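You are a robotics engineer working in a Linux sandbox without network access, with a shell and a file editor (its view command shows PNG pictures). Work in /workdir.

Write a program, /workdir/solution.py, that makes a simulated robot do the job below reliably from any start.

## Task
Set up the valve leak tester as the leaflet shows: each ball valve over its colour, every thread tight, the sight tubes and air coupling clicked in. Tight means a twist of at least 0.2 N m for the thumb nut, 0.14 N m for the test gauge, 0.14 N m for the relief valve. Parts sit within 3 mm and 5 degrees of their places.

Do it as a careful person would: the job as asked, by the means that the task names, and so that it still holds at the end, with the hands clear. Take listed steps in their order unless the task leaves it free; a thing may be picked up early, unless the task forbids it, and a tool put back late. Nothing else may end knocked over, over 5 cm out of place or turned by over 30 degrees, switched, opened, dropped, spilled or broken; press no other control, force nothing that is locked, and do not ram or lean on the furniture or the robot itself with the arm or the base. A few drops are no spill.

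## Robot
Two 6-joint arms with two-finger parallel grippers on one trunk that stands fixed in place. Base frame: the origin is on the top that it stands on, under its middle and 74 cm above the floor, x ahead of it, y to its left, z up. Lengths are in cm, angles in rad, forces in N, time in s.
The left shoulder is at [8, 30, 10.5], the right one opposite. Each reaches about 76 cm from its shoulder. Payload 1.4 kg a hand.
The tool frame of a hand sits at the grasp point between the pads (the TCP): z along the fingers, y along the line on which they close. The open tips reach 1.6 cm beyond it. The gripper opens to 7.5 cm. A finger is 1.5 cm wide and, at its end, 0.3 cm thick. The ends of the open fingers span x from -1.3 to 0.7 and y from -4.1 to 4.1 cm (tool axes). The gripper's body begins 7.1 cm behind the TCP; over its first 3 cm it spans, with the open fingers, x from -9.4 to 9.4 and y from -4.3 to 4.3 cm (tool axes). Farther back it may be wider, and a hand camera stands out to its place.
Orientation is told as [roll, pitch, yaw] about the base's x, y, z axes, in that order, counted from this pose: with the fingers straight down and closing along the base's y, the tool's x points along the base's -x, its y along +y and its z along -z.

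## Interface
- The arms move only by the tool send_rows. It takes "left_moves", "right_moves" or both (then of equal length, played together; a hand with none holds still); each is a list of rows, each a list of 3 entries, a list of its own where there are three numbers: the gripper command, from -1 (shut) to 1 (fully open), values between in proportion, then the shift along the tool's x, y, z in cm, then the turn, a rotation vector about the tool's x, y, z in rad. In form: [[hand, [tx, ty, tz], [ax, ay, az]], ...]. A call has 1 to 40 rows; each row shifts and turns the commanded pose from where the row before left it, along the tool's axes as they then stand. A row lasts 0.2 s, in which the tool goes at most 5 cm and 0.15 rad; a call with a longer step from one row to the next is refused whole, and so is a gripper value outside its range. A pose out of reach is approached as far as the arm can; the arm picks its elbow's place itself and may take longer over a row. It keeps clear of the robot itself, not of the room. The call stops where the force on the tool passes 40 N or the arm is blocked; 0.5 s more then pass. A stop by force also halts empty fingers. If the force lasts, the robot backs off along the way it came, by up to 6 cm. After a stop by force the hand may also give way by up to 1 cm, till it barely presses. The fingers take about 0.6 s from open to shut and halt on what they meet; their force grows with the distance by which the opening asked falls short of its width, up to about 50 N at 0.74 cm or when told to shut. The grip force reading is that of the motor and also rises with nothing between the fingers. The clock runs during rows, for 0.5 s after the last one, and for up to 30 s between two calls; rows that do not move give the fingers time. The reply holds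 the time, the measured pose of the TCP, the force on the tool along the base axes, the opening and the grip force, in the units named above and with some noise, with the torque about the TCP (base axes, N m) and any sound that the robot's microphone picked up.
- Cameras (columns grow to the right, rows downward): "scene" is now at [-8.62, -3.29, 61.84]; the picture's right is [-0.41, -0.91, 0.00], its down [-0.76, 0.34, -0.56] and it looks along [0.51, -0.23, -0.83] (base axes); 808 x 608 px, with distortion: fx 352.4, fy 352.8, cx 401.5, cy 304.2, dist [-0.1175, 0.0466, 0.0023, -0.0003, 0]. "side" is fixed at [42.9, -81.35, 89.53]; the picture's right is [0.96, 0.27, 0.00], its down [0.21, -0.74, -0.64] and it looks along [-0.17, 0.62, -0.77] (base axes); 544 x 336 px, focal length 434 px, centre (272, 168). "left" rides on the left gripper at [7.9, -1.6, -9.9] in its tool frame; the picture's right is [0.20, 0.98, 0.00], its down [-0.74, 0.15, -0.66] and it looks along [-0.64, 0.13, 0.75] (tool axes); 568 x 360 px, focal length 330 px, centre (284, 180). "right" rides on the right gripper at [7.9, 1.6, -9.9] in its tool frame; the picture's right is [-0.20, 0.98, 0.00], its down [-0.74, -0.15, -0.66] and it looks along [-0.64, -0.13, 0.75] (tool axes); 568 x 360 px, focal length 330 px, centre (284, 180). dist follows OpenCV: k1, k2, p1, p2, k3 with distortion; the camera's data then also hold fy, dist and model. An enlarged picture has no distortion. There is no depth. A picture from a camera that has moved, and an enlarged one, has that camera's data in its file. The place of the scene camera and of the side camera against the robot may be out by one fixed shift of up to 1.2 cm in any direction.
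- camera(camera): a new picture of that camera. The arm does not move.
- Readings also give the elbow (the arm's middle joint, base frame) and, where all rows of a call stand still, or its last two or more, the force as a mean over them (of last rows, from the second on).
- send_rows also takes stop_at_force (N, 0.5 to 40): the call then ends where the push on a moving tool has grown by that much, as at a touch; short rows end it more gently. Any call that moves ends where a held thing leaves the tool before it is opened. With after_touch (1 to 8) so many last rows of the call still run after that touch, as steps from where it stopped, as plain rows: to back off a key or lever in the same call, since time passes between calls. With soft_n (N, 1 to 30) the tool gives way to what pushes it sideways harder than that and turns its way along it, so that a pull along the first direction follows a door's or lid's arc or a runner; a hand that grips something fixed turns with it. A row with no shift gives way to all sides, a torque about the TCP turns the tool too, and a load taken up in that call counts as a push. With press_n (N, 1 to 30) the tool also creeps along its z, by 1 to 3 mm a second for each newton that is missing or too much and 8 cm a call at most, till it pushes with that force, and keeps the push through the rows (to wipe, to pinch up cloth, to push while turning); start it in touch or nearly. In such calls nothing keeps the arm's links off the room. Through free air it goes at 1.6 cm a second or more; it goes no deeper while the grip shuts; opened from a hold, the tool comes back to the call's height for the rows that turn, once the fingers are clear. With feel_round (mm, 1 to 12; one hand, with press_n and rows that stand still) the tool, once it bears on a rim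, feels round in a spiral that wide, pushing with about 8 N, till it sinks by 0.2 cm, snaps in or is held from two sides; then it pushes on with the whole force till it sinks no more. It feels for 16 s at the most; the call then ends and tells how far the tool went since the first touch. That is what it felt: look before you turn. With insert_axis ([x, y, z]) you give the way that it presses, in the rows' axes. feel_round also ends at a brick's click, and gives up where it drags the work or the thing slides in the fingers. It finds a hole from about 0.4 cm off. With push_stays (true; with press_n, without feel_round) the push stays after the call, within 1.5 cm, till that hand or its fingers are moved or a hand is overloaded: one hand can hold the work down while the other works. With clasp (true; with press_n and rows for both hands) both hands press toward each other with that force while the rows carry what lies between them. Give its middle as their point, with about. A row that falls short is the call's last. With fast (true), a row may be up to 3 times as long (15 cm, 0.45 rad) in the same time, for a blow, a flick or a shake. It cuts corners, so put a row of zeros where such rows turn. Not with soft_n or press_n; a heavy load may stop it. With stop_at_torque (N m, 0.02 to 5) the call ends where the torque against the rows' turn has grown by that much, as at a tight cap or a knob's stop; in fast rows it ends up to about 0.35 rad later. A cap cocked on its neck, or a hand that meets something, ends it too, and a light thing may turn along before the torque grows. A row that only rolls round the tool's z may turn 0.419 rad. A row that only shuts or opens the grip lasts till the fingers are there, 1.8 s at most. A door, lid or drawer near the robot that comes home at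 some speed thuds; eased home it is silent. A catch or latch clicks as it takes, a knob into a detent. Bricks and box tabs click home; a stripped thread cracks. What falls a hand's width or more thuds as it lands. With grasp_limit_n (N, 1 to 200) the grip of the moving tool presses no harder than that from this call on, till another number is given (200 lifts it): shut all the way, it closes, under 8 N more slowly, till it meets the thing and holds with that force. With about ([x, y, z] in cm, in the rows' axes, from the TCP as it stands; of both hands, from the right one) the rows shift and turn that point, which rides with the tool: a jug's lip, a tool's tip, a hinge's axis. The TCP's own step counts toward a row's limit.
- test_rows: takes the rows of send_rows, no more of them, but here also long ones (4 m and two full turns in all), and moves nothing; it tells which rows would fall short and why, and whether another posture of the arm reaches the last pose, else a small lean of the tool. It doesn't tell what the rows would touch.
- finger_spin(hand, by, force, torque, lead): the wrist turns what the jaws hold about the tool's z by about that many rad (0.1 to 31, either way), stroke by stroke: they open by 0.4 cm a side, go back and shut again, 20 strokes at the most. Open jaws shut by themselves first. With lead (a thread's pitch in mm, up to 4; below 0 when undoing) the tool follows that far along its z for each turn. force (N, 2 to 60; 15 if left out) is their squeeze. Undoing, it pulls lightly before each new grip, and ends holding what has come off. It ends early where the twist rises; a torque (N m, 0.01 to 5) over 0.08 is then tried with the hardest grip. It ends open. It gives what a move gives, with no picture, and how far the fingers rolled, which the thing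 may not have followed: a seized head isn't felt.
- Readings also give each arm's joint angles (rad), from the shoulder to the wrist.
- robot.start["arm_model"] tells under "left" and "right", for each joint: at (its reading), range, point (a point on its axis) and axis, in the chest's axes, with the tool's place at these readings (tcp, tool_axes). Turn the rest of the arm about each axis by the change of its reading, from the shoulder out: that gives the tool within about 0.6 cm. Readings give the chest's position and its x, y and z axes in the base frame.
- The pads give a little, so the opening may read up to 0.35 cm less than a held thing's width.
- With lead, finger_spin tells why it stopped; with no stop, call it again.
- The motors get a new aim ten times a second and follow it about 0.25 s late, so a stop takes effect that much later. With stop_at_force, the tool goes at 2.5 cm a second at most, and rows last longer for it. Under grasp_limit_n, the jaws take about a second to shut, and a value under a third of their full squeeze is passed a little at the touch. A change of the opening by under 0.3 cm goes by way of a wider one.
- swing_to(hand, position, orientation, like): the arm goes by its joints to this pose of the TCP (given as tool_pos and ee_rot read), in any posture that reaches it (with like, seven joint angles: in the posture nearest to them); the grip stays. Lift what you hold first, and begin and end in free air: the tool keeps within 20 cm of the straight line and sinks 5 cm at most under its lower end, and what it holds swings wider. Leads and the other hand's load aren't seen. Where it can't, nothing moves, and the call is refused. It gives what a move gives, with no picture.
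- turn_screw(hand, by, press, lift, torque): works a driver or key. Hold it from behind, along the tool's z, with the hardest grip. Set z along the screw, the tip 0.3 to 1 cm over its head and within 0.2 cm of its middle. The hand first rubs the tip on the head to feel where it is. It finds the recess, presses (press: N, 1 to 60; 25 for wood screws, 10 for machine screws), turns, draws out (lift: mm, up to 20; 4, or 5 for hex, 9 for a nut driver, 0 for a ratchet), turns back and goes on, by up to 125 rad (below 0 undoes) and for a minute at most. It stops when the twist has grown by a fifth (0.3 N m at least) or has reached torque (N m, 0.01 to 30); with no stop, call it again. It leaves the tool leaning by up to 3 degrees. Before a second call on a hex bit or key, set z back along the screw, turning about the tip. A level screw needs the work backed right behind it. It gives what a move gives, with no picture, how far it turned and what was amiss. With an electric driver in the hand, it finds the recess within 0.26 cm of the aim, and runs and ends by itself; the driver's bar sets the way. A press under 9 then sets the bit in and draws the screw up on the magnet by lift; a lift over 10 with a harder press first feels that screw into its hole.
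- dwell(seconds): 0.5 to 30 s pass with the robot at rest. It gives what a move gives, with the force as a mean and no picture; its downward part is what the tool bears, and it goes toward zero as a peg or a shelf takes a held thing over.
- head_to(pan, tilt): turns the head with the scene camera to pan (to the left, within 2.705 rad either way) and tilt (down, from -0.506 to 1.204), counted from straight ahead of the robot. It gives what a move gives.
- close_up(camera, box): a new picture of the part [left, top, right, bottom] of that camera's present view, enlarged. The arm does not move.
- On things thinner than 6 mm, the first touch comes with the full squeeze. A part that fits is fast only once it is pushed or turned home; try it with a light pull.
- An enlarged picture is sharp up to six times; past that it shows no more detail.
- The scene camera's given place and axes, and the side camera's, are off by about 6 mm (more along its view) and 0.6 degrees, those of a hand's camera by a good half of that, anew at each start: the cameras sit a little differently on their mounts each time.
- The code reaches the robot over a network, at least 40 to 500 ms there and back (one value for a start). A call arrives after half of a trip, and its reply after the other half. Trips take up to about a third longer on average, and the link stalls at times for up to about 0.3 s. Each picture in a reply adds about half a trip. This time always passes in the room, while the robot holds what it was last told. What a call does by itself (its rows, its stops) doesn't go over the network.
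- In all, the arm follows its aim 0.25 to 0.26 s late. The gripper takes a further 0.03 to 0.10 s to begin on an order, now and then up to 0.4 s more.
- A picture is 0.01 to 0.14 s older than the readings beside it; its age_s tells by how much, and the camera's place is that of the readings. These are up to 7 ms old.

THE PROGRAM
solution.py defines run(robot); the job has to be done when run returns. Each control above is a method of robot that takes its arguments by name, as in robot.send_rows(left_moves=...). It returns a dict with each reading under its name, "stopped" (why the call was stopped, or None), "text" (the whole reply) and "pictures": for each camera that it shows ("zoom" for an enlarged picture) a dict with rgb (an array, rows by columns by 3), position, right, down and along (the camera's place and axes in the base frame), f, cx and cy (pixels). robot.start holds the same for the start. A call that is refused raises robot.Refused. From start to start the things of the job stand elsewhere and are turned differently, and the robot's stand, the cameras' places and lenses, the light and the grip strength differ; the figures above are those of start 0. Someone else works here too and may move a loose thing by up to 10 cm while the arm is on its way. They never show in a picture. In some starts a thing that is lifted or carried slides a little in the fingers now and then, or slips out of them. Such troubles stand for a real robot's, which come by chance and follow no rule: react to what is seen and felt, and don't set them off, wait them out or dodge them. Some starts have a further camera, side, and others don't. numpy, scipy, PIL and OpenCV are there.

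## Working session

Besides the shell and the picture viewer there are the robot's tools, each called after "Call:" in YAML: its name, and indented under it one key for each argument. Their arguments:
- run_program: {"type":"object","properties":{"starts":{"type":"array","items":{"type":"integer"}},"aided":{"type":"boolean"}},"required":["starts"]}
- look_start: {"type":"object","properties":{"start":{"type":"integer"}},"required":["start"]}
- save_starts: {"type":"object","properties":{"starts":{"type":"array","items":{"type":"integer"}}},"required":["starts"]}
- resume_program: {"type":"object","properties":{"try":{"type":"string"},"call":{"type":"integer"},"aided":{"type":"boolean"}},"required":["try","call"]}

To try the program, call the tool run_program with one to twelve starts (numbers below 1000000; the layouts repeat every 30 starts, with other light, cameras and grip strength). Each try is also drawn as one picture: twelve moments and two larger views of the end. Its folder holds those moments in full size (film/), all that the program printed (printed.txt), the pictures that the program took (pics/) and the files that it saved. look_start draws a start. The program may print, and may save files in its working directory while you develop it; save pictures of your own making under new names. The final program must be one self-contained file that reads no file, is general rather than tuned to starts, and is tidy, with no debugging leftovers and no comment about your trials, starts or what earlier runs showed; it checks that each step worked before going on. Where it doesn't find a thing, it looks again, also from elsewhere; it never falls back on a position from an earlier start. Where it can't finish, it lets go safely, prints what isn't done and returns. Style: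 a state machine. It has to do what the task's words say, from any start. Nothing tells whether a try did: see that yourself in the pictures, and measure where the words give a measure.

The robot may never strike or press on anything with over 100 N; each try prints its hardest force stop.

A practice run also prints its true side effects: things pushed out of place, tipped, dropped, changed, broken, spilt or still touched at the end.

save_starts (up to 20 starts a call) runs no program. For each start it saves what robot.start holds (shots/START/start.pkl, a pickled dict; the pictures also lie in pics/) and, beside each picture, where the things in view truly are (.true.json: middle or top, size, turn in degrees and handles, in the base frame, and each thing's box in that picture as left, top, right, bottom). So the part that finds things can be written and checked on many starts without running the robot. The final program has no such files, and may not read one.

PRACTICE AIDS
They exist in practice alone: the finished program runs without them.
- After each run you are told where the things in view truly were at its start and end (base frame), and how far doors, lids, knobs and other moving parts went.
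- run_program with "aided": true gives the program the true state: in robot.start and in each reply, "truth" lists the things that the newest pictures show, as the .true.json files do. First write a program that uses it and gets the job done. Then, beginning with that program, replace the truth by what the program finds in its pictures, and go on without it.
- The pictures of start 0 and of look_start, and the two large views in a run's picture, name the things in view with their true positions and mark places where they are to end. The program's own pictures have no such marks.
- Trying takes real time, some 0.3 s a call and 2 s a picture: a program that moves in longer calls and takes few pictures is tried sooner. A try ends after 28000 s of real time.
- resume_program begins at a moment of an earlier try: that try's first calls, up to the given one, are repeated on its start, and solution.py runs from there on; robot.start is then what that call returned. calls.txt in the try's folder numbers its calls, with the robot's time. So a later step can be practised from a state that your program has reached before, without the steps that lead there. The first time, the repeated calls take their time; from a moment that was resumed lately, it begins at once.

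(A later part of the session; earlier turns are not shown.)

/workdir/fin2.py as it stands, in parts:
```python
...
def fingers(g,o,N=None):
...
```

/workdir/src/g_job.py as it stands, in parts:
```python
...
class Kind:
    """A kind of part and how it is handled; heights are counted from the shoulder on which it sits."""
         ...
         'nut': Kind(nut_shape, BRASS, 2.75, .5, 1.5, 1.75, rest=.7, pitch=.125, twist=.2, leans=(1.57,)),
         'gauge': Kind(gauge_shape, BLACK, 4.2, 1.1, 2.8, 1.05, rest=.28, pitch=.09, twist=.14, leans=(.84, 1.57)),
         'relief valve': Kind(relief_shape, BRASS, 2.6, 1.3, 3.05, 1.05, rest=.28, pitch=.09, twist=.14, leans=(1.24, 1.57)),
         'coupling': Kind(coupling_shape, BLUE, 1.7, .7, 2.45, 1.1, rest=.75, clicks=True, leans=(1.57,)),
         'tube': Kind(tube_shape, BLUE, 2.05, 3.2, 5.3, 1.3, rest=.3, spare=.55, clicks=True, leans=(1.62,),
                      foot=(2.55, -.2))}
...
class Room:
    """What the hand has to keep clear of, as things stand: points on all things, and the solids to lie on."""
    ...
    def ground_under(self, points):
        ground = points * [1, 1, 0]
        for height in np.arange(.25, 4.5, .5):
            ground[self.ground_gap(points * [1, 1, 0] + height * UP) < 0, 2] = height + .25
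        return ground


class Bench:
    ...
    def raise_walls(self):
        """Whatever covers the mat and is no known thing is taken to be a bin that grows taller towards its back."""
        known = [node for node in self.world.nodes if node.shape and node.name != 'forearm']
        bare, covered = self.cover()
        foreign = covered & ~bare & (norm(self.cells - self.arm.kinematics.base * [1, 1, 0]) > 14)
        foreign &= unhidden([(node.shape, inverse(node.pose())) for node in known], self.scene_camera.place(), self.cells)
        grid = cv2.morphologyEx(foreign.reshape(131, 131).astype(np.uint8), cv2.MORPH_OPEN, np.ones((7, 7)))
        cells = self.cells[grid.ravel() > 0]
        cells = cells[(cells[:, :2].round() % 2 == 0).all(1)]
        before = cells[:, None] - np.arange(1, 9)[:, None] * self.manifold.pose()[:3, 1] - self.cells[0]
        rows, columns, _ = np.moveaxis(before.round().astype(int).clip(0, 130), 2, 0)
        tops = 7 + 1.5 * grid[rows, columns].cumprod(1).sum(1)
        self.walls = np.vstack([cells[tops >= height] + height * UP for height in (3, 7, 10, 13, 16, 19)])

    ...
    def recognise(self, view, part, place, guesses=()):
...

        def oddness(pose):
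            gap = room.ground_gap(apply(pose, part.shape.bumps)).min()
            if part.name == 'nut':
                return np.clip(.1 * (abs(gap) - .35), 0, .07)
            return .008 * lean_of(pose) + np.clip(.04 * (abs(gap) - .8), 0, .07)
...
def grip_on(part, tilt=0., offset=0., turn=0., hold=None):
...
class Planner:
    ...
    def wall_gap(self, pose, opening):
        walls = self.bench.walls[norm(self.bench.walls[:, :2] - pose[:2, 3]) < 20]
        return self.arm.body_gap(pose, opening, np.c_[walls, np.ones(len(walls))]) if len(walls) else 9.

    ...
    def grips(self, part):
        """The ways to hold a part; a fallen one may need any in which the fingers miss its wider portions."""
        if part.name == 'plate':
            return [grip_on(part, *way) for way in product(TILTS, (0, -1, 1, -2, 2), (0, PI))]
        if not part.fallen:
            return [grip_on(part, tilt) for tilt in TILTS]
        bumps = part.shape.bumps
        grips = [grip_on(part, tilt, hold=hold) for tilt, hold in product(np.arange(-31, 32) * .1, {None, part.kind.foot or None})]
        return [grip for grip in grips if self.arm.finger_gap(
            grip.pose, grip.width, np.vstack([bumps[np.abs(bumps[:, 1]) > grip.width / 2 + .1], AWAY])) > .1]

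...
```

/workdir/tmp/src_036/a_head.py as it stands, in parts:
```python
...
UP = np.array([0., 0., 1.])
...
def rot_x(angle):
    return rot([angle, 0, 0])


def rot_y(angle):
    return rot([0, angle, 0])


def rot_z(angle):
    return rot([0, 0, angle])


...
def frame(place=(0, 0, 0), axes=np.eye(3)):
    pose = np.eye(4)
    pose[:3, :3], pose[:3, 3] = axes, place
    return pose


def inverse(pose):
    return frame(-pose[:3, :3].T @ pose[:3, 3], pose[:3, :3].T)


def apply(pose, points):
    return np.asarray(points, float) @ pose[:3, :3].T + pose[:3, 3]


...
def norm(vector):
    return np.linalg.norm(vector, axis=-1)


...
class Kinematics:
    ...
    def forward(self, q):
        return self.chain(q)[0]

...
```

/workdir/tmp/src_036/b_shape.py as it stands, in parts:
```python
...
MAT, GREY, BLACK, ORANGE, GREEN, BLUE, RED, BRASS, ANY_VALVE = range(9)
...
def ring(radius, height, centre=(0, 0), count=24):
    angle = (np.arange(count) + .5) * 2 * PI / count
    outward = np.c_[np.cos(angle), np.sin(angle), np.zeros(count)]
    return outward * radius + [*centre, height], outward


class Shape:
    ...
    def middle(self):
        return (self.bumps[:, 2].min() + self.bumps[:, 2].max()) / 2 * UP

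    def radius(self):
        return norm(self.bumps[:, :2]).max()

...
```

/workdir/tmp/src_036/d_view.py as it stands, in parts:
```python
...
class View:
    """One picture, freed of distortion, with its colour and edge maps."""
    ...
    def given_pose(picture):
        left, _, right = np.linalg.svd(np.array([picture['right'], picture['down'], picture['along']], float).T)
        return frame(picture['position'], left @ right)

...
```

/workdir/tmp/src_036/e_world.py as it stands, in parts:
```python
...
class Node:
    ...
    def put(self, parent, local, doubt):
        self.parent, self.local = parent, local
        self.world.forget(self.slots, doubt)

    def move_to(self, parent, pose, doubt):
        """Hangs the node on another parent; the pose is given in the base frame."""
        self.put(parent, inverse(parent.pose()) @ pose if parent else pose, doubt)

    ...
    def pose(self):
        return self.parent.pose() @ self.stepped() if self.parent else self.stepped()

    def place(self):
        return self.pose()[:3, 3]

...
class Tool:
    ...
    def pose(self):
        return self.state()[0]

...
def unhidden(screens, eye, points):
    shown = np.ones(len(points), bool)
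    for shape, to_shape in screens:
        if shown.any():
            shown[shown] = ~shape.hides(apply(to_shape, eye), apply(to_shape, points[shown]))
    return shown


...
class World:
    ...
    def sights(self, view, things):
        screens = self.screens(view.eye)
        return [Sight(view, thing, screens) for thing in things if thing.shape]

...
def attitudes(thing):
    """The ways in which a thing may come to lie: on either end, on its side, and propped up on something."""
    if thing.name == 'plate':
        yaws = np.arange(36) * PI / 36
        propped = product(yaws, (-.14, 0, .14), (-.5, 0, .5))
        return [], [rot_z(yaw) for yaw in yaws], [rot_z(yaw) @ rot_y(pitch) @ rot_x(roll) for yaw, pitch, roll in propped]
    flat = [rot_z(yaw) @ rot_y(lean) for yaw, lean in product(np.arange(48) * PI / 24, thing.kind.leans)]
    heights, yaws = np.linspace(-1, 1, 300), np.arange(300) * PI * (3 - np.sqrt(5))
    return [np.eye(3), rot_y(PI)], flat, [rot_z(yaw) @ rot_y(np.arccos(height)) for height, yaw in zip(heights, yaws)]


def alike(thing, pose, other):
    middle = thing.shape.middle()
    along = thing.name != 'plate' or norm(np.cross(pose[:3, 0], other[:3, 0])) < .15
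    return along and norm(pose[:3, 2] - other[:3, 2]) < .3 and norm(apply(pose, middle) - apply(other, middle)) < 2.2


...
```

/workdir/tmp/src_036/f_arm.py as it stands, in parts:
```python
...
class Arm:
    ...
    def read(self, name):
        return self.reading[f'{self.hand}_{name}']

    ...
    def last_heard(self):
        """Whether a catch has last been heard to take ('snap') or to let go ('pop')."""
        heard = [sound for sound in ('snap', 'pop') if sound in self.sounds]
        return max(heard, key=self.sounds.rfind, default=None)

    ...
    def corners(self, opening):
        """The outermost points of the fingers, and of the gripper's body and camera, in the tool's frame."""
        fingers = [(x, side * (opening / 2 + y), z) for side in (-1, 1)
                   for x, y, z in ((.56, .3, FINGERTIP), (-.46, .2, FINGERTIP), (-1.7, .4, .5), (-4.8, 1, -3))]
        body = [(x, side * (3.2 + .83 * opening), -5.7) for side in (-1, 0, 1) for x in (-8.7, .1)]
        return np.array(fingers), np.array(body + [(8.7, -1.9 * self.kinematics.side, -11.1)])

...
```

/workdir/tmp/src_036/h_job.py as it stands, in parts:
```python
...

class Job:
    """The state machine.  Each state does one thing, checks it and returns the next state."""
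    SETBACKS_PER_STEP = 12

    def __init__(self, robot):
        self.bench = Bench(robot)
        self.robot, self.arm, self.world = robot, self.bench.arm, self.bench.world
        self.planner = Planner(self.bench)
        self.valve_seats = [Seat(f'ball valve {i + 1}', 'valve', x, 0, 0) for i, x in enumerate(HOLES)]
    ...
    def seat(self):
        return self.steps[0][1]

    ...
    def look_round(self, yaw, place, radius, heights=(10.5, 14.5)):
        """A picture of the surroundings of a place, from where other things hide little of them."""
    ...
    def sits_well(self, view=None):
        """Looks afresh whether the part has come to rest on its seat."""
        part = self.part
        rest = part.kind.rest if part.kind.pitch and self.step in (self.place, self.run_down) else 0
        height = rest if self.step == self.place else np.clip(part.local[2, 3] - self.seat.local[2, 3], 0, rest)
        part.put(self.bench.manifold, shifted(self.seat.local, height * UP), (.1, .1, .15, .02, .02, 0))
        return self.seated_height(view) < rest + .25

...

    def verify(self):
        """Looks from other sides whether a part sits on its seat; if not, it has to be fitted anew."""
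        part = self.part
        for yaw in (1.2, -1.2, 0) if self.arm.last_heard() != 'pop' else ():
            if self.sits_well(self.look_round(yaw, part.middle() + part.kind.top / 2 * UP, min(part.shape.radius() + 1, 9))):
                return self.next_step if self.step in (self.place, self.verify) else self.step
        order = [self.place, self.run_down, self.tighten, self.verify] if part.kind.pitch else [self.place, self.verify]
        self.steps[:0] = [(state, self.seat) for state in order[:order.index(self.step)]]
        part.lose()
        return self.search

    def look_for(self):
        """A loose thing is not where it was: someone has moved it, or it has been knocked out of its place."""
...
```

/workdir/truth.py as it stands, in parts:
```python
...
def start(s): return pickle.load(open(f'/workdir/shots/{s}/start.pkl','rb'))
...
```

```bash
cd /workdir; python3 - <<'E'
p='src/h_job.py'; s=open(p).read()
old=s[s.index("    def verify(self):"):s.index("        order = [self.place, self.run_down")]
new='''    def verify(self):
        """Looks from other sides whether a part sits on its seat; if not, it has to be fitted anew.

        The more has gone wrong in this step, the more of the pictures have to agree.
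        """
        part, wanted = self.part, 1 + self.setbacks // 4
        for yaw in (1.2, -1.2, 0) if self.arm.last_heard() != 'pop' else ():
            view = self.look_round(yaw, part.middle() + part.kind.top / 2 * UP, min(part.shape.radius() + 1, 9))
            wanted -= self.sits_well(view)
            if wanted < 1:
                return self.next_step if self.step in (self.place, self.verify) else self.step
'''
s=s.replace(old,new); open(p,'w').write(s)
E
sed -n 60,164p src/a_head.py; cat src/b_shape.py src/c_models.py; sed -n 1,150p src/e_world.py; cat build.py
```

```text
def norm(vector):
    return np.linalg.norm(vector, axis=-1)


def unit(vector):
    return vector / (norm(vector)[..., None] + 1e-12)


def tipped_to(axis):
    """The least turn that takes the vertical to this axis."""
    return rot(unit(np.cross(UP, axis) + [1e-9, 0, 0]) * np.arccos(np.clip(axis[2], -1, 1)))


def lean_of(pose):
    """Angle between the z axis of a pose and the vertical."""
    return np.arccos(np.clip(pose[2, 2], -1, 1))


# ---------------------------------------------------------------- kinematics

class Kinematics:
    """Joints: yaw, shoulder, elbow, wrist pitch, wrist yaw, roll; alike for both arms."""
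    LOW = np.array([-2.58, -1.535, 0.30, -1.535, 0.035, -2.059])
    HIGH = np.array([2.58, 2.059, 3.054, 1.535, 3.106, 2.059])
    WRIST_TO_TCP = np.array([-4.4, 0, -16.63])
    GIVE = 1 / np.array([8000, 8000, 8000, 1000, 1000, 1000])
    LINK_MASSES = (1.3, 1.0, 0.45, 0.4, 0.7)

    def __init__(self, hand):
        self.side = 1. if hand == 'left' else -1.
        self.base = np.array([6, 30 * self.side, 10.5])

    def from_reading(self, angles):
        q = np.array(angles, float)[[0, 1, 3, 4, 5, 6]]
        q[0] *= -self.side
        q[4] = self.side * (q[4] - PI / 2) + PI / 2
        q[5] *= self.side
        return q

    def chain(self, q):
        """The tool's pose, and a point and the axis of each joint."""
        column = rot_z(q[0])
        shoulder = self.base + column @ [2, 0, 0]
        upper = column @ rot_y(q[1])
        elbow = shoulder + upper @ [0, 0, 26.4]
        fore = upper @ rot_y(q[2] - PI / 2)
        pitch = elbow + fore @ [24.5, 0, 6.0]
        link = fore @ rot_y(q[3] - PI / 2)
        wrist = pitch + link @ [0, 0, -7.4]
        hand = link @ rot_x(q[4] - PI / 2) @ rot_z(q[5])
        tool = frame(wrist + hand @ self.WRIST_TO_TCP, hand @ FINGERS_DOWN)
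        points = np.array([self.base, shoulder, elbow, pitch, wrist, wrist])
        axes = np.array([UP, column[:, 1], column[:, 1], column[:, 1], link[:, 0], hand[:, 2]])
        return tool, points, axes

    def forward(self, q):
        return self.chain(q)[0]

    def solve(self, tool):
        """Joint angles for a pose; the elbow falls below its range if the pose is too far."""
        hand = tool[:3, :3] @ FINGERS_DOWN
        wrist = tool[:3, 3] - hand @ self.WRIST_TO_TCP - self.base
        yaw = np.arctan2(wrist[1], wrist[0])
        local = rot_z(-yaw) @ hand
        pitch = np.arctan2(local[0, 2], local[2, 2])
        out = np.hypot(wrist[0], wrist[1]) - 2 + 7.4 * np.sin(pitch)
        high = wrist[2] + 7.4 * np.cos(pitch)
        upper, fore = 26.4, np.hypot(24.5, 6)
        bend = np.arccos(np.clip((out ** 2 + high ** 2 - upper ** 2 - fore ** 2) / (2 * upper * fore), -1, 1))
        shoulder = np.arctan2(out, high) - np.arctan2(fore * np.sin(bend), upper + fore * np.cos(bend))
        elbow = bend + np.arctan2(6, 24.5)
        return np.array([yaw, shoulder, elbow, pitch + PI - shoulder - elbow,
                         PI / 2 - np.arcsin(np.clip(local[1, 2], -1, 1)), np.arctan2(local[1, 0], local[1, 1])])

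    def margin(self, q):
        return min((q - self.LOW).min(), (self.HIGH - q).min())

    def weight_torques(self, q):
        tool, points, axes = self.chain(q)
        centres = [(points[1] + points[2]) / 2, (points[2] + points[3]) / 2, points[3], points[4],
                   apply(tool, [-3, 0, -9])]
        torques = np.zeros(6)
        for link, (mass, centre) in enumerate(zip(self.LINK_MASSES, centres)):
            lever = (np.cross(centre - points, -0.098 * mass * UP) * axes).sum(1)
            torques[:link + 2] += lever[:link + 2]
        return torques

    def yielding(self, q, force, point):
        """How far the soft joints give way to an upward force on a point of the tool."""
        tool, points, axes = self.chain(q)
        return self.GIVE * force * np.cross(axes, apply(tool, point) - points)[:, 2]

    def bearing(self, place):
        return np.arctan2(place[1] - self.base[1], place[0] - self.base[0])

    def distance(self, place):
        return norm(np.asarray(place)[:2] - self.base[:2])

    def around(self, bearing, distance, height):
        return np.array([self.base[0] + distance * np.cos(bearing), self.base[1] + distance * np.sin(bearing), height])

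    def pose(self, place, yaw=0., tilt=0.):
        """Fingers down, turned by yaw from the outward direction and tipped about the closing line."""
        return frame(place, rot_z(self.bearing(place) + yaw) @ rot_y(-tilt) @ FINGERS_DOWN)


# ---------------------------------------------------------------- models of the things

MAT, GREY, BLACK, ORANGE, GREEN, BLUE, RED, BRASS, ANY_VALVE = range(9)
VALVE_COLOURS = {BLACK: 'black', ORANGE: 'orange', GREEN: 'green'}


def ring(radius, height, centre=(0, 0), count=24):
    angle = (np.arange(count) + .5) * 2 * PI / count
    outward = np.c_[np.cos(angle), np.sin(angle), np.zeros(count)]
    return outward * radius + [*centre, height], outward


class Shape:
    """Edges, coloured spots and solids of one rigid thing, in its own frame."""

    def __init__(self):
        self.edges = np.zeros((0, 9))     # point, direction, side from which it shows
        self.spots = np.zeros((0, 7))     # point, side from which it shows, colour
        self.walls = []                   # cylinders whose outline shows: x, y, radius, bottom, top
        self.drums = []                   # cylinders that hide what lies behind
        self.bumps = np.zeros((0, 3))     # points that the gripper has to keep away from
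        self.blocks = []                  # convex solids, as planes

    def add_edges(self, points, direction, side=(0, 0, 0)):
        self.edges = np.vstack([self.edges, np.hstack(np.broadcast_arrays(points, direction, side))])
        self.bumps = np.vstack([self.bumps, points[::2]])

    def add_spots(self, points, colour, side=UP):
        points, side = np.broadcast_arrays(np.atleast_2d(points), side)
        self.spots = np.vstack([self.spots, np.c_[points, side, np.full(len(points), colour)]])

    def line(self, start, end, count, trim=.4):
        start, end = np.array(start, float), np.array(end, float)
        along = trim + (np.arange(count) + .5) / count * (norm(end - start) - 2 * trim)
        self.add_edges(start + along[:, None] * unit(end - start), unit(end - start))

    def outline(self, corners, height, counts, trim=.4):
        for start, end, count in zip(corners, corners[1:] + corners[:1], counts):
            self.line([*start, height], [*end, height], count, trim)

    def circle(self, radius, height, centre=(0, 0), count=20, facing=0):
        points, outward = ring(radius, height, centre, count)
        self.add_edges(points, np.cross(UP, outward), outward * facing)

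    def solid(self, corners):
        planes = np.unique(np.round(ConvexHull(corners).equations, 5), axis=0)
        self.blocks.append(planes + [0, 0, 0, .03])

    def box(self, xs, ys, zs):
        self.solid([(x, y, z) for x in xs for y in ys for z in zs])

    def slab(self, half_length, half_width, bottom, top, counts, trim):
        corners = [(-half_length, -half_width), (half_length, -half_width),
                   (half_length, half_width), (-half_length, half_width)]
        self.outline(corners, top, counts * 2, trim)
        self.box((-half_length, half_length), (-half_width, half_width), (bottom, top))

    def drum(self, radius, bottom, top, colour=None, centre=(0, 0), count=24, solid=True, rims=(1, 0)):
        """A cylinder; from above, of each rim the near half (1), far half (-1), all (0) or nothing (None) shows."""
        self.walls.append((*centre, radius, bottom, top))
        self.bumps = np.vstack([self.bumps] + [ring(radius, height, centre, 10)[0] for height in np.arange(top, bottom, -1)])
        if solid:
            self.drums.append((*centre, radius - .03, bottom + .02, top - .02))
        for height, facing in zip((bottom, top), rims):
            if facing is not None:
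                self.circle(radius, height, centre, count, facing)
        if colour is not None:
            points, outward = ring(radius, (bottom + top) / 2, centre, 12)
            self.add_spots(points, colour, outward)

    def face(self, radius, height, colour, side=UP, count=10):
        self.add_spots(ring(radius, height, count=count)[0], colour, side)

    def middle(self):
        return (self.bumps[:, 2].min() + self.bumps[:, 2].max()) / 2 * UP

    def radius(self):
        return norm(self.bumps[:, :2]).max()

    def edges_from(self, eye):
        """All edges as seen from a point, with the outlines of the cylinders."""
        edges = [self.edges]
        for x, y, radius, bottom, top in self.walls:
            to_eye = eye[:2] - [x, y]
            spread = np.arccos(min(1., radius / (norm(to_eye) + 1e-9)))
            count = 1 if top - bottom < .55 else 5
            heights = bottom + (np.arange(count) + 1) / (count + 1) * (top - bottom)
            for angle in np.arctan2(to_eye[1], to_eye[0]) + np.array([-spread, spread]):
                edges.append([[x + radius * np.cos(angle), y + radius * np.sin(angle), z, 0, 0, 1, 0, 0, 0]
                              for z in heights])
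        return np.vstack(edges)

    def hides(self, eye, points):
        """Which of the points lie behind this shape, seen from the eye."""
        rays = points - eye + 1e-9
        hidden = np.zeros(len(points), bool)
        for planes in self.blocks:
            slope = rays @ planes[:, :3].T
            reach = -(planes[:, :3] @ eye + planes[:, 3]) / slope
            hidden |= np.where(slope < 0, reach, 0).max(1).clip(0) < np.where(slope > 0, reach, 1).min(1).clip(None, 1)
        for x, y, radius, bottom, top in self.drums:
            offset, square = eye[:2] - [x, y], (rays[:, :2] ** 2).sum(1)
            middle = -(rays[:, :2] @ offset) / square
            half = np.sqrt((middle ** 2 - (offset @ offset - radius ** 2) / square).clip(0))
            levels = (np.array([[bottom], [top]]) - eye[2]) / rays[:, 2]
            hidden |= np.maximum(middle - half, levels.min(0)).clip(0) < np.minimum(middle + half, levels.max(0)).clip(None, 1)
        return hidden


class Balls(Shape):
    """A part of the robot, as far as it hides things: rows of x, y, z and radius."""

    def __init__(self, balls):
        super().__init__()
        self.balls = balls

    def hides(self, eye, points):
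        rays, centres = points - eye, self.balls[:, :3] - eye
        shares = (rays @ centres.T / (rays ** 2).sum(1)[:, None]).clip(0, 1)
        return (norm(shares[..., None] * rays[:, None] - centres) < self.balls[:, 3]).any(1)


BLOCK_TOP = 2.8
HOLES = [3.6 * (i - 2.5) for i in range(6)]
STUDS = (-13.8, 13.8)
PORTS = {'gauge': (-7.8, 6.4), 'relief valve': (1.0, 6.4), 'coupling': (8.4, 6.4)}
FLANGE = 0.3
PLATE_THICKNESS = 1.2


def manifold_shape():
    """Origin: on the top face, amid the six holes; x towards the air port, y towards the ports."""
    shape = Shape()
    shape.outline([(-15.45, -2.82), (15.45, -2.82), (15.45, 2.82), (10.83, 2.82), (10.83, 8.87),
                   (-10.83, 8.87), (-10.83, 2.82), (-15.45, 2.82)], 0, (60, 12, 9, 12, 44, 12, 9, 12))
    shape.outline([(-15.63, -2.97), (15.63, -2.97), (15.63, 9.03), (-15.63, 9.03)], -2.07, (0, 16, 30, 16))
    shape.box((-15.45, 15.45), (-2.82, 2.82), (-BLOCK_TOP, 0))
    shape.box((-10.83, 10.83), (0, 8.87), (-BLOCK_TOP, 0))
    for x in HOLES:
        shape.circle(.64, 0, (x, 0))
    for port in PORTS.values():
        shape.circle(.52, 0, port)
    for x in STUDS:
        shape.drum(.385, 0, 3.0, centre=(x, 0), count=12, rims=(1, None))
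        shape.circle(.4, -1.77, (np.sign(x) * 13.46, 6.5), 12)
    shape.add_spots([(x, y, 0) for x in np.linspace(-14.5, 14.5, 9) for y in (-2, 2)], GREY)
    shape.add_spots([(x, y, 0) for x in np.linspace(-10, 10, 7) for y in (4.5, 8)], GREY)
    shape.add_spots([(x, y, -2) for x in (-14.7, 14.7) for y in (5, 8.3)], GREY)
    return shape


def plate_shape():
    """Origin: in the middle of the underside."""
    shape = Shape()
    shape.slab(15.2, 2.2, 0, PLATE_THICKNESS, (50, 8), .7)
    for x in HOLES:
        shape.circle(1.025, PLATE_THICKNESS, (x, 0), 24)
    for x in STUDS:
        shape.circle(.43, PLATE_THICKNESS, (x, 0), 16)
    shape.add_spots([(x, y, PLATE_THICKNESS) for x in np.linspace(-14.4, 14.4, 9) for y in (-1.5, 1.5)], RED)
    return shape


def tray_shape(half_length, half_width, height, pockets):
    """Origin: in the middle of the top face."""
    shape = Shape()
    shape.slab(half_length, half_width, -height, 0, (26, int(4 * half_width)), .6)
    spots = np.array([(x, y, 0) for x in np.linspace(-1, 1, 7) * (half_length - .45)
                      for y in np.linspace(-1, 1, 5 if half_width > 3 else 2) * (half_width - .4)])
    shape.add_spots([spot for spot in spots if norm(np.array(pockets) - spot[:2]).min() > 1.7], GREY)
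    return shape


def valve_shape():
    """The turned parts have their origin on the axis, at the shoulder on which they sit."""
    shape = Shape()
    shape.circle(.41, -1.7, count=14, facing=1)
    shape.drum(.59, -1.36, 0, ANY_VALVE, count=16, rims=(None, 1))
    shape.drum(1.325, 0, .24, count=28, rims=(1, -1))
    shape.drum(.645, .24, 1.58, ANY_VALVE, count=16, rims=(1, None))
    shape.circle(.55, 1.67, count=16, facing=-1)
    shape.circle(.16, 1.67, count=12)
    shape.face(1., 0, ANY_VALVE, -UP)
    shape.face(1., .24, ANY_VALVE)
    shape.face(.38, 1.67, ANY_VALVE, count=4)
    return shape


def nut_shape():
    shape = Shape()
    shape.circle(.48, 0, count=20)
    shape.drum(.77, 0, .61, count=24, rims=(-1, -1))
    shape.drum(1.4, .63, 1.5, BRASS, count=32, rims=(1, None))
    shape.circle(1.38, 1.5, count=32, facing=-1)
    shape.circle(.41, 1.5, count=16)
    shape.face(1.05, .6, BRASS, -UP)
    shape.face(.88, 1.5, BRASS, count=12)
    return shape


def threaded_foot():
    shape = Shape()
    shape.drum(.45, -1., 0, BRASS, count=16, rims=(1, None))
    shape.drum(.75, 0, .78, BRASS, count=12, rims=(None, None))
    return shape


def gauge_shape():
    shape = threaded_foot()
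    shape.drum(2.09, .85, 2.8, BLACK, count=40, rims=(1, None))
    shape.circle(2.06, 2.8, count=40, facing=-1)
    shape.circle(1.9, 2.8, count=40)
    shape.face(1.5, .85, BLACK, -UP)
    shape.face(1.1, 2.8, GREY)
    return shape


def relief_shape():
    shape = threaded_foot()
    shape.drum(.66, .78, 1.57, rims=(None, None))
    shape.drum(1.28, 1.57, 2.7, BRASS, count=32)
    shape.drum(.385, 2.7, 3.02, count=12)
    shape.face(1., 1.57, BRASS, -UP)
    shape.face(.85, 2.7, BRASS, count=12)
    return shape


def coupling_shape():
    shape = Shape()
    shape.drum(.49, -.93, 0, count=12, rims=(1, None))
    shape.drum(.89, .04, 1.83, count=20, rims=(1, None))
    shape.drum(.78, 1.94, 2.43, BLUE, count=20, rims=(0, -1))
    shape.circle(.375, 2.43, count=12)
    shape.face(.58, 2.43, BLUE)
    return shape


def tube_shape():
    shape = Shape()
    shape.drum(.98, -.95, 0, BLUE, count=20, rims=(1, None))
    shape.drum(1.275, 0, .86, BLUE, count=28, rims=(1, -1))
    shape.drum(1.03, 5., 5.28, BLUE, count=28, solid=False, rims=(1, -1))
    shape.circle(.78, 5.28, count=24, facing=1)
    shape.circle(.78, 5., count=24, facing=-1)
    shape.face(.9, 5.2, BLUE, count=12)
    shape.bumps = np.vstack([shape.bumps] + [ring(1., height, count=10)[0] for height in (2, 3, 4)])
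    return shape


def finger_shape(side):
    """In tool axes, y counted from the finger's inner face."""
    def corners(*points):
        return np.array(points) * [1, side, 1]
    tip_out, knee, heel, root = corners((.56, .3, 1.78), (.6, .76, -.92), (.66, 2.47, -5.14), (.66, 2.47, -5.9))
    tip_in, tip_far, slant, back = corners((.56, 0, 1.78), (-.46, 0, 1.78), (-1.7, .02, .5), (-4.81, .22, -3))
    far_out = corners((-.46, .2, 1.78), (-1.7, .4, .5), (-4.81, 1, -3))
    middle_in, root_in = corners((.59, .12, -.92), (.66, .34, -5.9))
    shape = Shape()
    for start, end, count in ((tip_out, knee, 20), (knee, heel, 30), (tip_in, tip_far, 6), (tip_far, slant, 12),
                              (slant, back, 30), (tip_in, root_in, 28)):
        shape.line(start, end, count, .15)
    shape.line(tip_out, tip_in, 3, .07)
    shape.solid([tip_out, knee, middle_in, tip_in, tip_far, slant, *far_out[:2]])
    shape.solid([knee, middle_in, heel, root, root_in, slant, back, *far_out[1:]])
    return shape


# ---------------------------------------------------------------- the filter

FIXED = (0, 0, 0, 0, 0, 0)
ROUGHLY_PLACED = (1., 1., .02, .002, .002, .1)
SEATED = (.03, .03, .02, .01, .01, 0)
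FALLEN = (1.5, 1.5, 1., .2, .2, .2)


class Node:
    """A thing or camera whose pose in its parent's frame is estimated."""

    def __init__(self, world, name, parent, local, doubt, shape=None):
        self.world, self.name, self.shape = world, name, shape
        self.slots = world.new_slots(6)
        self.put(parent, local, doubt)
        world.nodes.append(self)

    def put(self, parent, local, doubt):
        self.parent, self.local = parent, local
        self.world.forget(self.slots, doubt)

    def move_to(self, parent, pose, doubt):
        """Hangs the node on another parent; the pose is given in the base frame."""
        self.put(parent, inverse(parent.pose()) @ pose if parent else pose, doubt)

    def loosen(self, doubt):
        self.world.covariance[self.slots, self.slots] += np.square(doubt)

    def stepped(self):
        step = self.world.step[self.slots]
        return frame(self.local[:3, 3] + step[:3], rot(step[3:]) @ self.local[:3, :3])

    def commit(self):
        self.local = self.stepped()

    def pose(self):
        return self.parent.pose() @ self.stepped() if self.parent else self.stepped()

    def place(self):
        return self.pose()[:3, 3]

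    def family(self):
        return [self] + [member for node in self.world.nodes if node.parent is self for member in node.family()]

    def add_slopes(self, slopes, points, directions):
        """Adds how far points on this node go along the directions for a step of each unknown."""
        axes = self.parent.pose()[:3, :3] if self.parent else np.eye(3)
        slopes[:, self.slots] += np.c_[directions @ axes, np.cross(points - self.place(), directions) @ axes]
        if self.parent:
            self.parent.add_slopes(slopes, points, directions)


class Tool:
    """The true pose of the tool: the joint readings plus offset, sag, play and a passing error.

    The readings are zeroed in the starting posture: there the lasting errors do not shift the tool sideways.
    """
    OFFSET = np.full(6, .035)
    SAG = np.array([0, .012, .008, .008, .008, 0])
    PLAY = np.array([.004, .002, .002, .002, .004, .004])
    PASSING = np.array([.002, .002, .002, .003, .003, .004])
    name, shape, parent = 'tool', None, None

    def __init__(self, world, kinematics, joints):
        self.world, self.kinematics = world, kinematics
        self.slots = world.new_slots(24)
        world.forget(self.slots, np.r_[self.OFFSET, self.SAG, self.PLAY, self.PASSING])
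        self.errors = np.zeros((4, 6))
        self.joints, self.sides, self.cache = joints, np.zeros(6), (None, None)
        tool, origins, axes = kinematics.chain(joints)
        lasting = self.factors(joints, self.sides) * [[1], [1], [0], [0]]
        self.zeroing = (lasting[..., None] * np.cross(axes, tool[:3, 3] - origins) * [-1, -1, 0]).reshape(24, 3)
        world.nodes.append(self)

    def factors(self, joints, sides):
        sag = self.kinematics.weight_torques(joints) / [1, 5, 5, 2, 1, 1] - [0, 1.2, 1, 0, 0, 0]
        return np.array([np.ones(6), sag, sides, np.ones(6)])

    def set_joints(self, joints, sides):
        self.kept(np.exp(-np.abs(joints - self.joints).max() / .5 - np.abs(sides - self.sides) / 4))
        self.joints, self.sides, self.cache = joints, sides.copy(), (None, None)

    def kept(self, share):
        """Keeps a share of the passing error and makes room for a new one."""
        slots, covariance = self.slots[18:], self.world.covariance
        self.errors[3] *= share
        covariance[slots] *= np.reshape(share, (-1, 1))
        covariance[:, slots] *= share
        covariance[slots, slots] += (1 - np.square(share)) * self.PASSING ** 2
        self.cache = (None, None)

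    def state(self):
        errors = self.errors + self.world.step[self.slots].reshape(4, 6)
        if self.cache[0] != errors.tobytes():
            factors = self.factors(self.joints, self.sides)
            tool, origins, axes = self.kinematics.chain(self.joints + (errors * factors).sum(0))
            shift = errors.ravel() @ self.zeroing
            self.cache = errors.tobytes(), (shifted(tool, shift), origins + shift, axes, factors)
        return self.cache[1]

    def pose(self):
        return self.state()[0]

    def commit(self):
        self.errors += self.world.step[self.slots].reshape(4, 6)

    def joints_for(self, pose, sides):
        """The readings at which the tool truly has this pose."""
        joints = self.kinematics.solve(shifted(pose, -self.errors.ravel() @ self.zeroing))
        return joints - (self.errors * self.factors(joints, sides)).sum(0)

    def add_slopes(self, slopes, points, directions):
        _, origins, axes, factors = self.state()
        per_joint = (np.cross(points[:, None] - origins, directions[:, None]) * axes).sum(2)
        slopes[:, self.slots] += (per_joint[:, None] * factors).reshape(-1, 24) + directions @ self.zeroing.T


def unhidden(screens, eye, points):
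    shown = np.ones(len(points), bool)
    for shape, to_shape in screens:
        if shown.any():
            shown[shown] = ~shape.hides(apply(to_shape, eye), apply(to_shape, points[shown]))
    return shown


class Sight:
    """The edges and spots of one thing that a view should show."""
    GRAZING = .28       # seen more flatly than this, a face mirrors the room and loses its colour

    def __init__(self, view, thing, screens):
        self.view, self.thing = view, thing
        pose, camera = thing.pose(), view.eye.pose()
        eye = apply(inverse(pose), camera[:3, 3])
        edges, spots = thing.shape.edges_from(eye), thing.shape.spots
        points = np.vstack([edges[:, :3], spots[:, :3]])
        sides = np.vstack([edges[:, 6:] * np.sign(eye[2] - edges[:, 2:3]), spots[:, 3:6]])
        placed = apply(pose, points)
        seen = apply(inverse(camera), placed)
        pixels = view.pixels(seen)
        facing = (unit(eye - points) * sides).sum(1) >= np.repeat([0, self.GRAZING], [len(edges), len(spots)])
        shown = facing & (seen[:, 2] > 3) & view.contains(pixels)
        if view.eye.parent:
            shown &= seen[:, 1] < .4 * seen[:, 2]
        shown[shown] = unhidden(screens, camera[:3, 3], placed[shown])
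        self.share = shown.sum() / facing.sum()
        self.edges, self.spots = edges[shown[:len(edges)]], spots[shown[len(edges):]]

    def edge_pixels(self):
import glob,sys
parts=sorted(glob.glob('/workdir/src/[a-y]_*.py'))
code=''.join(open(p).read() for p in parts)
if __name__=='__main__':
    extra=''.join('\n\n'+open(f).read() for f in sys.argv[1:])
    open('/workdir/solution.py','w').write(code+extra); print(len((code+extra).splitlines()),'lines')
```

```bash
cd /workdir; python3 build.py; awk 'length>120 {print FILENAME":"FNR": "length": "$0}' src/*.py; python3 - <<'E'
import ast,re,collections
s=open('/workdir/solution.py').read(); t=ast.parse(s)
words=collections.Counter(re.findall(r'[A-Za-z_]\w*',s))
defs=set()
for n in ast.walk(t):
    if isinstance(n,(ast.FunctionDef,ast.ClassDef)): defs.add(n.name)
    if isinstance(n,ast.Name) and isinstance(n.ctx,ast.Store): defs.add(n.id)
    if isinstance(n,ast.Attribute) and isinstance(n.ctx,ast.Store): defs.add(n.attr)
    if isinstance(n,ast.arg): defs.add(n.arg)
print('once:',[d for d in defs if words[d]<2])
loads=collections.Counter(n.attr for n in ast.walk(t) if isinstance(n,ast.Attribute) and isinstance(n.ctx,ast.Load))
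print('attr never loaded:',{n.attr for n in ast.walk(t) if isinstance(n,ast.Attribute) and isinstance(n.ctx,ast.Store) and not loads[n.attr]})
for f in ast.walk(t):
    if isinstance(f,ast.FunctionDef):
        st={n.id for n in ast.walk(f) if isinstance(n,ast.Name) and isinstance(n.ctx,ast.Store)}|{a.arg for a in f.args.args}
        ld={n.id for n in ast.walk(f) if isinstance(n,ast.Name) and isinstance(n.ctx,ast.Load)}
        if st-ld-{'_','self'}: print(f.name,st-ld-{'_','self'})
E
```

```text
2292 lines
src/b_shape.py:63: 125:         self.bumps = np.vstack([self.bumps] + [ring(radius, height, centre, 10)[0] for height in np.arange(top, bottom, -1)])
src/b_shape.py:108: 127:             hidden |= np.maximum(middle - half, levels.min(0)).clip(0) < np.minimum(middle + half, levels.max(0)).clip(None, 1)
src/e_world.py:348: 122:         return [], [rot_z(yaw) for yaw in yaws], [rot_z(yaw) @ rot_y(pitch) @ rot_x(roll) for yaw, pitch, roll in propped]
src/f_arm.py:36: 121:         self.given_mount = inverse(self.kinematics.forward(self.joints)) @ View.given_pose(robot.start['pictures'][hand])
src/f_arm.py:87: 130:         return (np.vstack([np.linspace([*base[:2], 1, 4.6], [*shoulder, 5.3], 5), np.linspace([*shoulder, 4], [*elbow, 6.5], 9)]),
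src/f_arm.py:148: 121:             lengths.append(lengths[-1] + max(norm(shift) / 3.8, norm(turn) / .13, np.abs(end - start).max() / .16, 1e-6))
src/f_arm.py:151: 122:             steps = speed * np.minimum(np.minimum(np.arange(1, count + 1) / 2.5, (np.arange(count, 0, -1) / 4) ** 1.5), 1)
src/g_job.py:34: 125:          'relief valve': Kind(relief_shape, BRASS, 2.6, 1.3, 3.05, 1.05, rest=.28, pitch=.09, twist=.14, leans=(1.24, 1.57)),
src/g_job.py:173: 122:         foreign &= unhidden([(node.shape, inverse(node.pose())) for node in known], self.scene_camera.place(), self.cells)
src/g_job.py:186: 132:         near = (space > 3) & (np.abs(norm((self.cells - kinematics.base)[:, :2]) - 30) < 10) & (norm(self.cells - self.middle) < 36)
src/g_job.py:234: 129:             if self.world.sights(view, [thing])[0].share < (.6 if thing is self.manifold else .8 if thing is self.plate else .4):
src/g_job.py:257: 124:         cells = Room(self, part).ground_under(near + np.mgrid[-count:count, -count:count, 0:1].reshape(3, -1).T * cell) + UP
src/g_job.py:352: 122:         cost += 40 * max(.15 - fingers, 0) + 20 * max(1.3 - body, 0) ** 2 + 2 * max(1.5 - self.wall_gap(pose, opening), 0)
src/g_job.py:387: 131:         grips = [grip_on(part, tilt, hold=hold) for tilt, hold in product(np.arange(-31, 32) * .1, {None, part.kind.foot or None})]
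src/g_job.py:449: 128:                 own += [(finger.shape, inverse(pose @ frame([0, side * width / 2, 0]))) for side, finger in arm.fingers.items()]
src/g_job.py:466: 121:         hull = np.vstack([*arm.corners(arm.read('opening'))] + [apply(part.local, part.shape.bumps) for part in carried])
src/h_job.py:32: 121:         self.steps = [(self.survey, None), (self.calibrate, None), (self.find_the_rest, None), (self.read_colours, None),
src/h_job.py:37: 122:                       *[(state, seat) for seat in (gauge, relief) for state in (self.place, self.run_down, self.tighten)],
src/h_job.py:269: 125:         loose = [part for part in self.bench.parts if part.name == self.seat.name and part.parent is not self.bench.manifold]
src/h_job.py:303: 126:         part.put(arm.tool, local, (.1, .03, .08, .015, .03 + .04 * part.fallen, .015 * (part.name == 'plate' or part.fallen)))
src/h_job.py:512: 126:             return np.mean([max([match for match, other in found if alike(part, pose, other)] + [.5]) for found in sightings])
once: ['move_to']
attr never loaded: set()
read_strip {'votes'}
```

```bash
cd /workdir; python3 - <<'E'
def sub(p,*pairs):
    s=open(p).read()
    for a,b in pairs:
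        assert s.count(a)==1,(p,a,s.count(a)); s=s.replace(a,b)
    open(p,'w').write(s)
sub('src/b_shape.py',
("        self.bumps = np.vstack([self.bumps] + [ring(radius, height, centre, 10)[0] for height in np.arange(top, bottom, -1)])\n",
 "        for height in np.arange(top, bottom, -1):\n            self.bumps = np.vstack([self.bumps, ring(radius, height, centre, 10)[0]])\n"),
("            hidden |= np.maximum(middle - half, levels.min(0)).clip(0) < np.minimum(middle + half, levels.max(0)).clip(None, 1)\n",
 "            enters, leaves = np.maximum(middle - half, levels.min(0)), np.minimum(middle + half, levels.max(0))\n            hidden |= enters.clip(0) < leaves.clip(None, 1)\n"))
sub('src/e_world.py',
("""        propped = product(yaws, (-.14, 0, .14), (-.5, 0, .5))
        return [], [rot_z(yaw) for yaw in yaws], [rot_z(yaw) @ rot_y(pitch) @ rot_x(roll) for yaw, pitch, roll in propped]
""","""        angles = product(yaws, (-.14, 0, .14), (-.5, 0, .5))
        propped = [rot_z(yaw) @ rot_y(pitch) @ rot_x(roll) for yaw, pitch, roll in angles]
        return [], [rot_z(yaw) for yaw in yaws], propped
"""),
('''    def move_to(self, parent, pose, doubt):
        """Hangs the node on another parent; the pose is given in the base frame."""
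        self.put(parent, inverse(parent.pose()) @ pose if parent else pose, doubt)

''',''))
sub('src/f_arm.py',
("        self.given_mount = inverse(self.kinematics.forward(self.joints)) @ View.given_pose(robot.start['pictures'][hand])\n",
 "        given_camera = View.given_pose(robot.start['pictures'][hand])\n        self.given_mount = inverse(self.kinematics.forward(self.joints)) @ given_camera\n"),
("""        return (np.vstack([np.linspace([*base[:2], 1, 4.6], [*shoulder, 5.3], 5), np.linspace([*shoulder, 4], [*elbow, 6.5], 9)]),
                np.vstack([np.linspace([*elbow, 7], [*pitch, 6], 8), np.linspace([*pitch, 6], [*wrist, 6], 3), hand]))
""","""        upper = np.linspace([*base[:2], 1, 4.6], [*shoulder, 5.3], 5), np.linspace([*shoulder, 4], [*elbow, 6.5], 9)
        fore = np.linspace([*elbow, 7], [*pitch, 6], 8), np.linspace([*pitch, 6], [*wrist, 6], 3), hand
        return np.vstack(upper), np.vstack(fore)
"""),
("            lengths.append(lengths[-1] + max(norm(shift) / 3.8, norm(turn) / .13, np.abs(end - start).max() / .16, 1e-6))\n",
 "            rows = max(norm(shift) / 3.8, norm(turn) / .13, np.abs(end - start).max() / .16, 1e-6)\n            lengths.append(lengths[-1] + rows)\n"),
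("            steps = speed * np.minimum(np.minimum(np.arange(1, count + 1) / 2.5, (np.arange(count, 0, -1) / 4) ** 1.5), 1)\n",
 "            rising, falling = np.arange(1, count + 1) / 2.5, (np.arange(count, 0, -1) / 4) ** 1.5\n            steps = speed * np.minimum(np.minimum(rising, falling), 1)\n"))
sub('src/g_job.py',
("         'gauge': Kind(gauge_shape, BLACK, 4.2, 1.1, 2.8, 1.05, rest=.28, pitch=.09, twist=.14, leans=(.84, 1.57)),\n         'relief valve': Kind(relief_shape, BRASS, 2.6, 1.3, 3.05, 1.05, rest=.28, pitch=.09, twist=.14, leans=(1.24, 1.57)),\n",
 "         'gauge': Kind(gauge_shape, BLACK, 4.2, 1.1, 2.8, 1.05, rest=.28, pitch=.09, twist=.14, leans=(.84, 1.57)),\n         'relief valve': Kind(relief_shape, BRASS, 2.6, 1.3, 3.05, 1.05, rest=.28, pitch=.09, twist=.14,\n                              leans=(1.24, 1.57)),\n"),
("        known = [node for node in self.world.nodes if node.shape and node.name != 'forearm']\n",
 "        known = [(node.shape, inverse(node.pose())) for node in self.world.nodes\n                 if node.shape and node.name != 'forearm']\n"),
("        foreign &= unhidden([(node.shape, inverse(node.pose())) for node in known], self.scene_camera.place(), self.cells)\n",
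 "        foreign &= unhidden(known, self.scene_camera.place(), self.cells)\n"),
("        near = (space > 3) & (np.abs(norm((self.cells - kinematics.base)[:, :2]) - 30) < 10) & (norm(self.cells - self.middle) < 36)\n",
 "        distance = norm((self.cells - kinematics.base)[:, :2])\n        near = (space > 3) & (np.abs(distance - 30) < 10) & (norm(self.cells - self.middle) < 36)\n"),
("            if self.world.sights(view, [thing])[0].share < (.6 if thing is self.manifold else .8 if thing is self.plate else .4):\n",
 "            if self.world.sights(view, [thing])[0].share < {'manifold': .6, 'plate': .8}.get(thing.name, .4):\n"),
("        cells = Room(self, part).ground_under(near + np.mgrid[-count:count, -count:count, 0:1].reshape(3, -1).T * cell) + UP\n",
 "        grid = np.mgrid[-count:count, -count:count, 0:1].reshape(3, -1).T * cell\n        cells = Room(self, part).ground_under(near + grid) + UP\n"),
("        cost += 40 * max(.15 - fingers, 0) + 20 * max(1.3 - body, 0) ** 2 + 2 * max(1.5 - self.wall_gap(pose, opening), 0)\n",
 "        cost += 40 * max(.15 - fingers, 0) + 20 * max(1.3 - body, 0) ** 2\n        cost += 2 * max(1.5 - self.wall_gap(pose, opening), 0)\n"),
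("""        bumps = part.shape.bumps
        grips = [grip_on(part, tilt, hold=hold) for tilt, hold in product(np.arange(-31, 32) * .1, {None, part.kind.foot or None})]
""","""        bumps, holds = part.shape.bumps, [None, part.kind.foot] if part.kind.foot else [None]
        grips = [grip_on(part, tilt, hold=hold) for tilt, hold in product(np.arange(-31, 32) * .1, holds)]
"""),
("                own += [(finger.shape, inverse(pose @ frame([0, side * width / 2, 0]))) for side, finger in arm.fingers.items()]\n",
 "                own += [(finger.shape, inverse(pose @ frame([0, side * width / 2, 0])))\n                        for side, finger in arm.fingers.items()]\n"),
("        hull = np.vstack([*arm.corners(arm.read('opening'))] + [apply(part.local, part.shape.bumps) for part in carried])\n",
 "        hull = np.vstack([*arm.corners(arm.read('opening')),\n                          *[apply(part.local, part.shape.bumps) for part in carried]])\n"))
sub('src/h_job.py',
("""        self.steps = [(self.survey, None), (self.calibrate, None), (self.find_the_rest, None), (self.read_colours, None),
""","""        self.steps = [(self.survey, None), (self.calibrate, None),
                      (self.find_the_rest, None), (self.read_colours, None),
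"""),
("                      *[(state, seat) for seat in (gauge, relief) for state in (self.place, self.run_down, self.tighten)],\n",
 "                      *[(state, seat) for seat in (gauge, relief)\n                        for state in (self.place, self.run_down, self.tighten)],\n"),
("        loose = [part for part in self.bench.parts if part.name == self.seat.name and part.parent is not self.bench.manifold]\n",
 "        loose = [part for part in self.bench.parts\n                 if part.name == self.seat.name and part.parent is not self.bench.manifold]\n"),
("        part.put(arm.tool, local, (.1, .03, .08, .015, .03 + .04 * part.fallen, .015 * (part.name == 'plate' or part.fallen)))\n",
 "        may_turn = part.name == 'plate' or part.fallen\n        part.put(arm.tool, local, (.1, .03, .08, .015, .03 + .04 * part.fallen, .015 * may_turn))\n"),
("            return np.mean([max([match for match, other in found if alike(part, pose, other)] + [.5]) for found in sightings])\n",
 "            return np.mean([max([match for match, other in found if alike(part, pose, other)] + [.5])\n                            for found in sightings])\n"),
("""            gap = room""","""            gap = room""") if False else ("class Job:","class Job:"))
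sub('src/g_job.py',
("""        def oddness(pose):
            gap =""","""        def oddness(pose):
            \"\"\"Counts against hovering, sinking in and leaning; a nut comes to lie on either face alike.\"\"\"
            gap ="""))
E
python3 build.py; awk 'length>120 {print FILENAME":"FNR": "length}' src/*.py; cat par.sh; (time ./par.sh mock.py 2 7) 2>&1 | tail -4; tail -3 tmp/o2.txt tmp/o7.txt
```

```text
2308 lines
#!/bin/bash
# par.sh script args... : runs the script once per arg, two at a time
s=$1; shift; printf '%s\n' "$@" | OMP_NUM_THREADS=1 OPENBLAS_NUM_THREADS=1 xargs -P2 -I{} sh -c "python3 $s {} > tmp/o{}.txt 2>&1"

real	0m30.395s
user	0m58.110s
sys	0m0.377stail: option used in invalid context -- 3
```

```bash
cd /workdir; tail -n 4 tmp/o2.txt; tail -n 4 tmp/o7.txt; cp -r src tmp/src_037; python3 build.py; cp solution.py tmp/final_a.py; grep -n "#" solution.py | cut -c1-150
```

```text
2 left r [27, 20, 22, 29, 26, 26] trays [37, 23, 41, 43, 43, 36]
The leak tester is set up.
    355 calls 3572 rows 98 pics 28s {'self': (3.2, 'sight tube 2', 'pick_up'), 'finger': (0.3, 'sight tube 2', 'insert'), 'body': (4.8, 'ball valve 6', 'insert'), 'wall': (2.6, 'gauge', 'place'), 'fground': (0.4, 'ball valve 6', 'insert'), 'bground': (4.8, 'clamp plate', 'pick_up')} plate:-0.15/0.9
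7 right r [29, 27, 32, 33, 34, 36] trays [19, 36, 42, 49, 38, 47]
The leak tester is set up.
    355 calls 3588 rows 98 pics 30s {'self': (2.0, 'ball valve 6', 'pick_up'), 'finger': (0.6, 'ball valve 2', 'pick_up'), 'body': (3.0, 'air coupling', 'pick_up'), 'fground': (0.5, 'thumb nut 1', 'pick_up'), 'bground': (5.2, 'thumb nut 2', 'pick_up'), 'wall': (3.0, 'clamp plate', 'pick_up')} valve:0.15
2308 lines
21:# ---------------------------------------------------------------- frames
79:# ---------------------------------------------------------------- kinematics
167:# ---------------------------------------------------------------- models of the things
183:        self.edges = np.zeros((0, 9))     # point, direction, side from which it shows
184:        self.spots = np.zeros((0, 7))     # point, side from which it shows, colour
185:        self.walls = []                   # cylinders whose outline shows: x, y, radius, bottom, top
186:        self.drums = []                   # cylinders that hide what lies behind
187:        self.bumps = np.zeros((0, 3))     # points that the gripper has to keep away from
188:        self.blocks = []                  # convex solids, as planes
436:# ---------------------------------------------------------------- pictures
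571:# ---------------------------------------------------------------- the filter
694:    GRAZING = .28       # seen more flatly than this, a face mirrors the room and loses its colour
943:# ---------------------------------------------------------------- the arm
1183:# ---------------------------------------------------------------- the bench
1195:    width: float            # between the fingers
1196:    tips: float             # height of the fingertips
1198:    lead_in: float          # height over its seat at which it first touches
1199:    rest: float = 0.        # height over its seat at which it comes to rest, not yet screwed or clicked in
1201:    spare: float = .7       # gap to each open finger
1204:    twist: float = 0.       # N m that count as tight
1206:    leans: tuple = ()       # angles from upright at which it lies still on its side
1207:    foot: tuple = ()        # width and fingertips' height of a second hold, near its lower end
1487:# ---------------------------------------------------------------- ways and grips
1495:    pose: np.ndarray        # the tool in the frame of the part
1709:# ---------------------------------------------------------------- the job
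1737:        # The plate rocks on the valves, so both nuts come down on it before either is tightened.
1786:    # ------------------------------------------------------------ looking
1858:    # ------------------------------------------------------------ small moves
1927:    # ------------------------------------------------------------ states: getting to know the bench
1971:    # ------------------------------------------------------------ states: a part from its place to its seat
2096:    # ------------------------------------------------------------ states: threads
2142:    # ------------------------------------------------------------ states: when something has gone wrong
2283:    # ------------------------------------------------------------ states: the end
```

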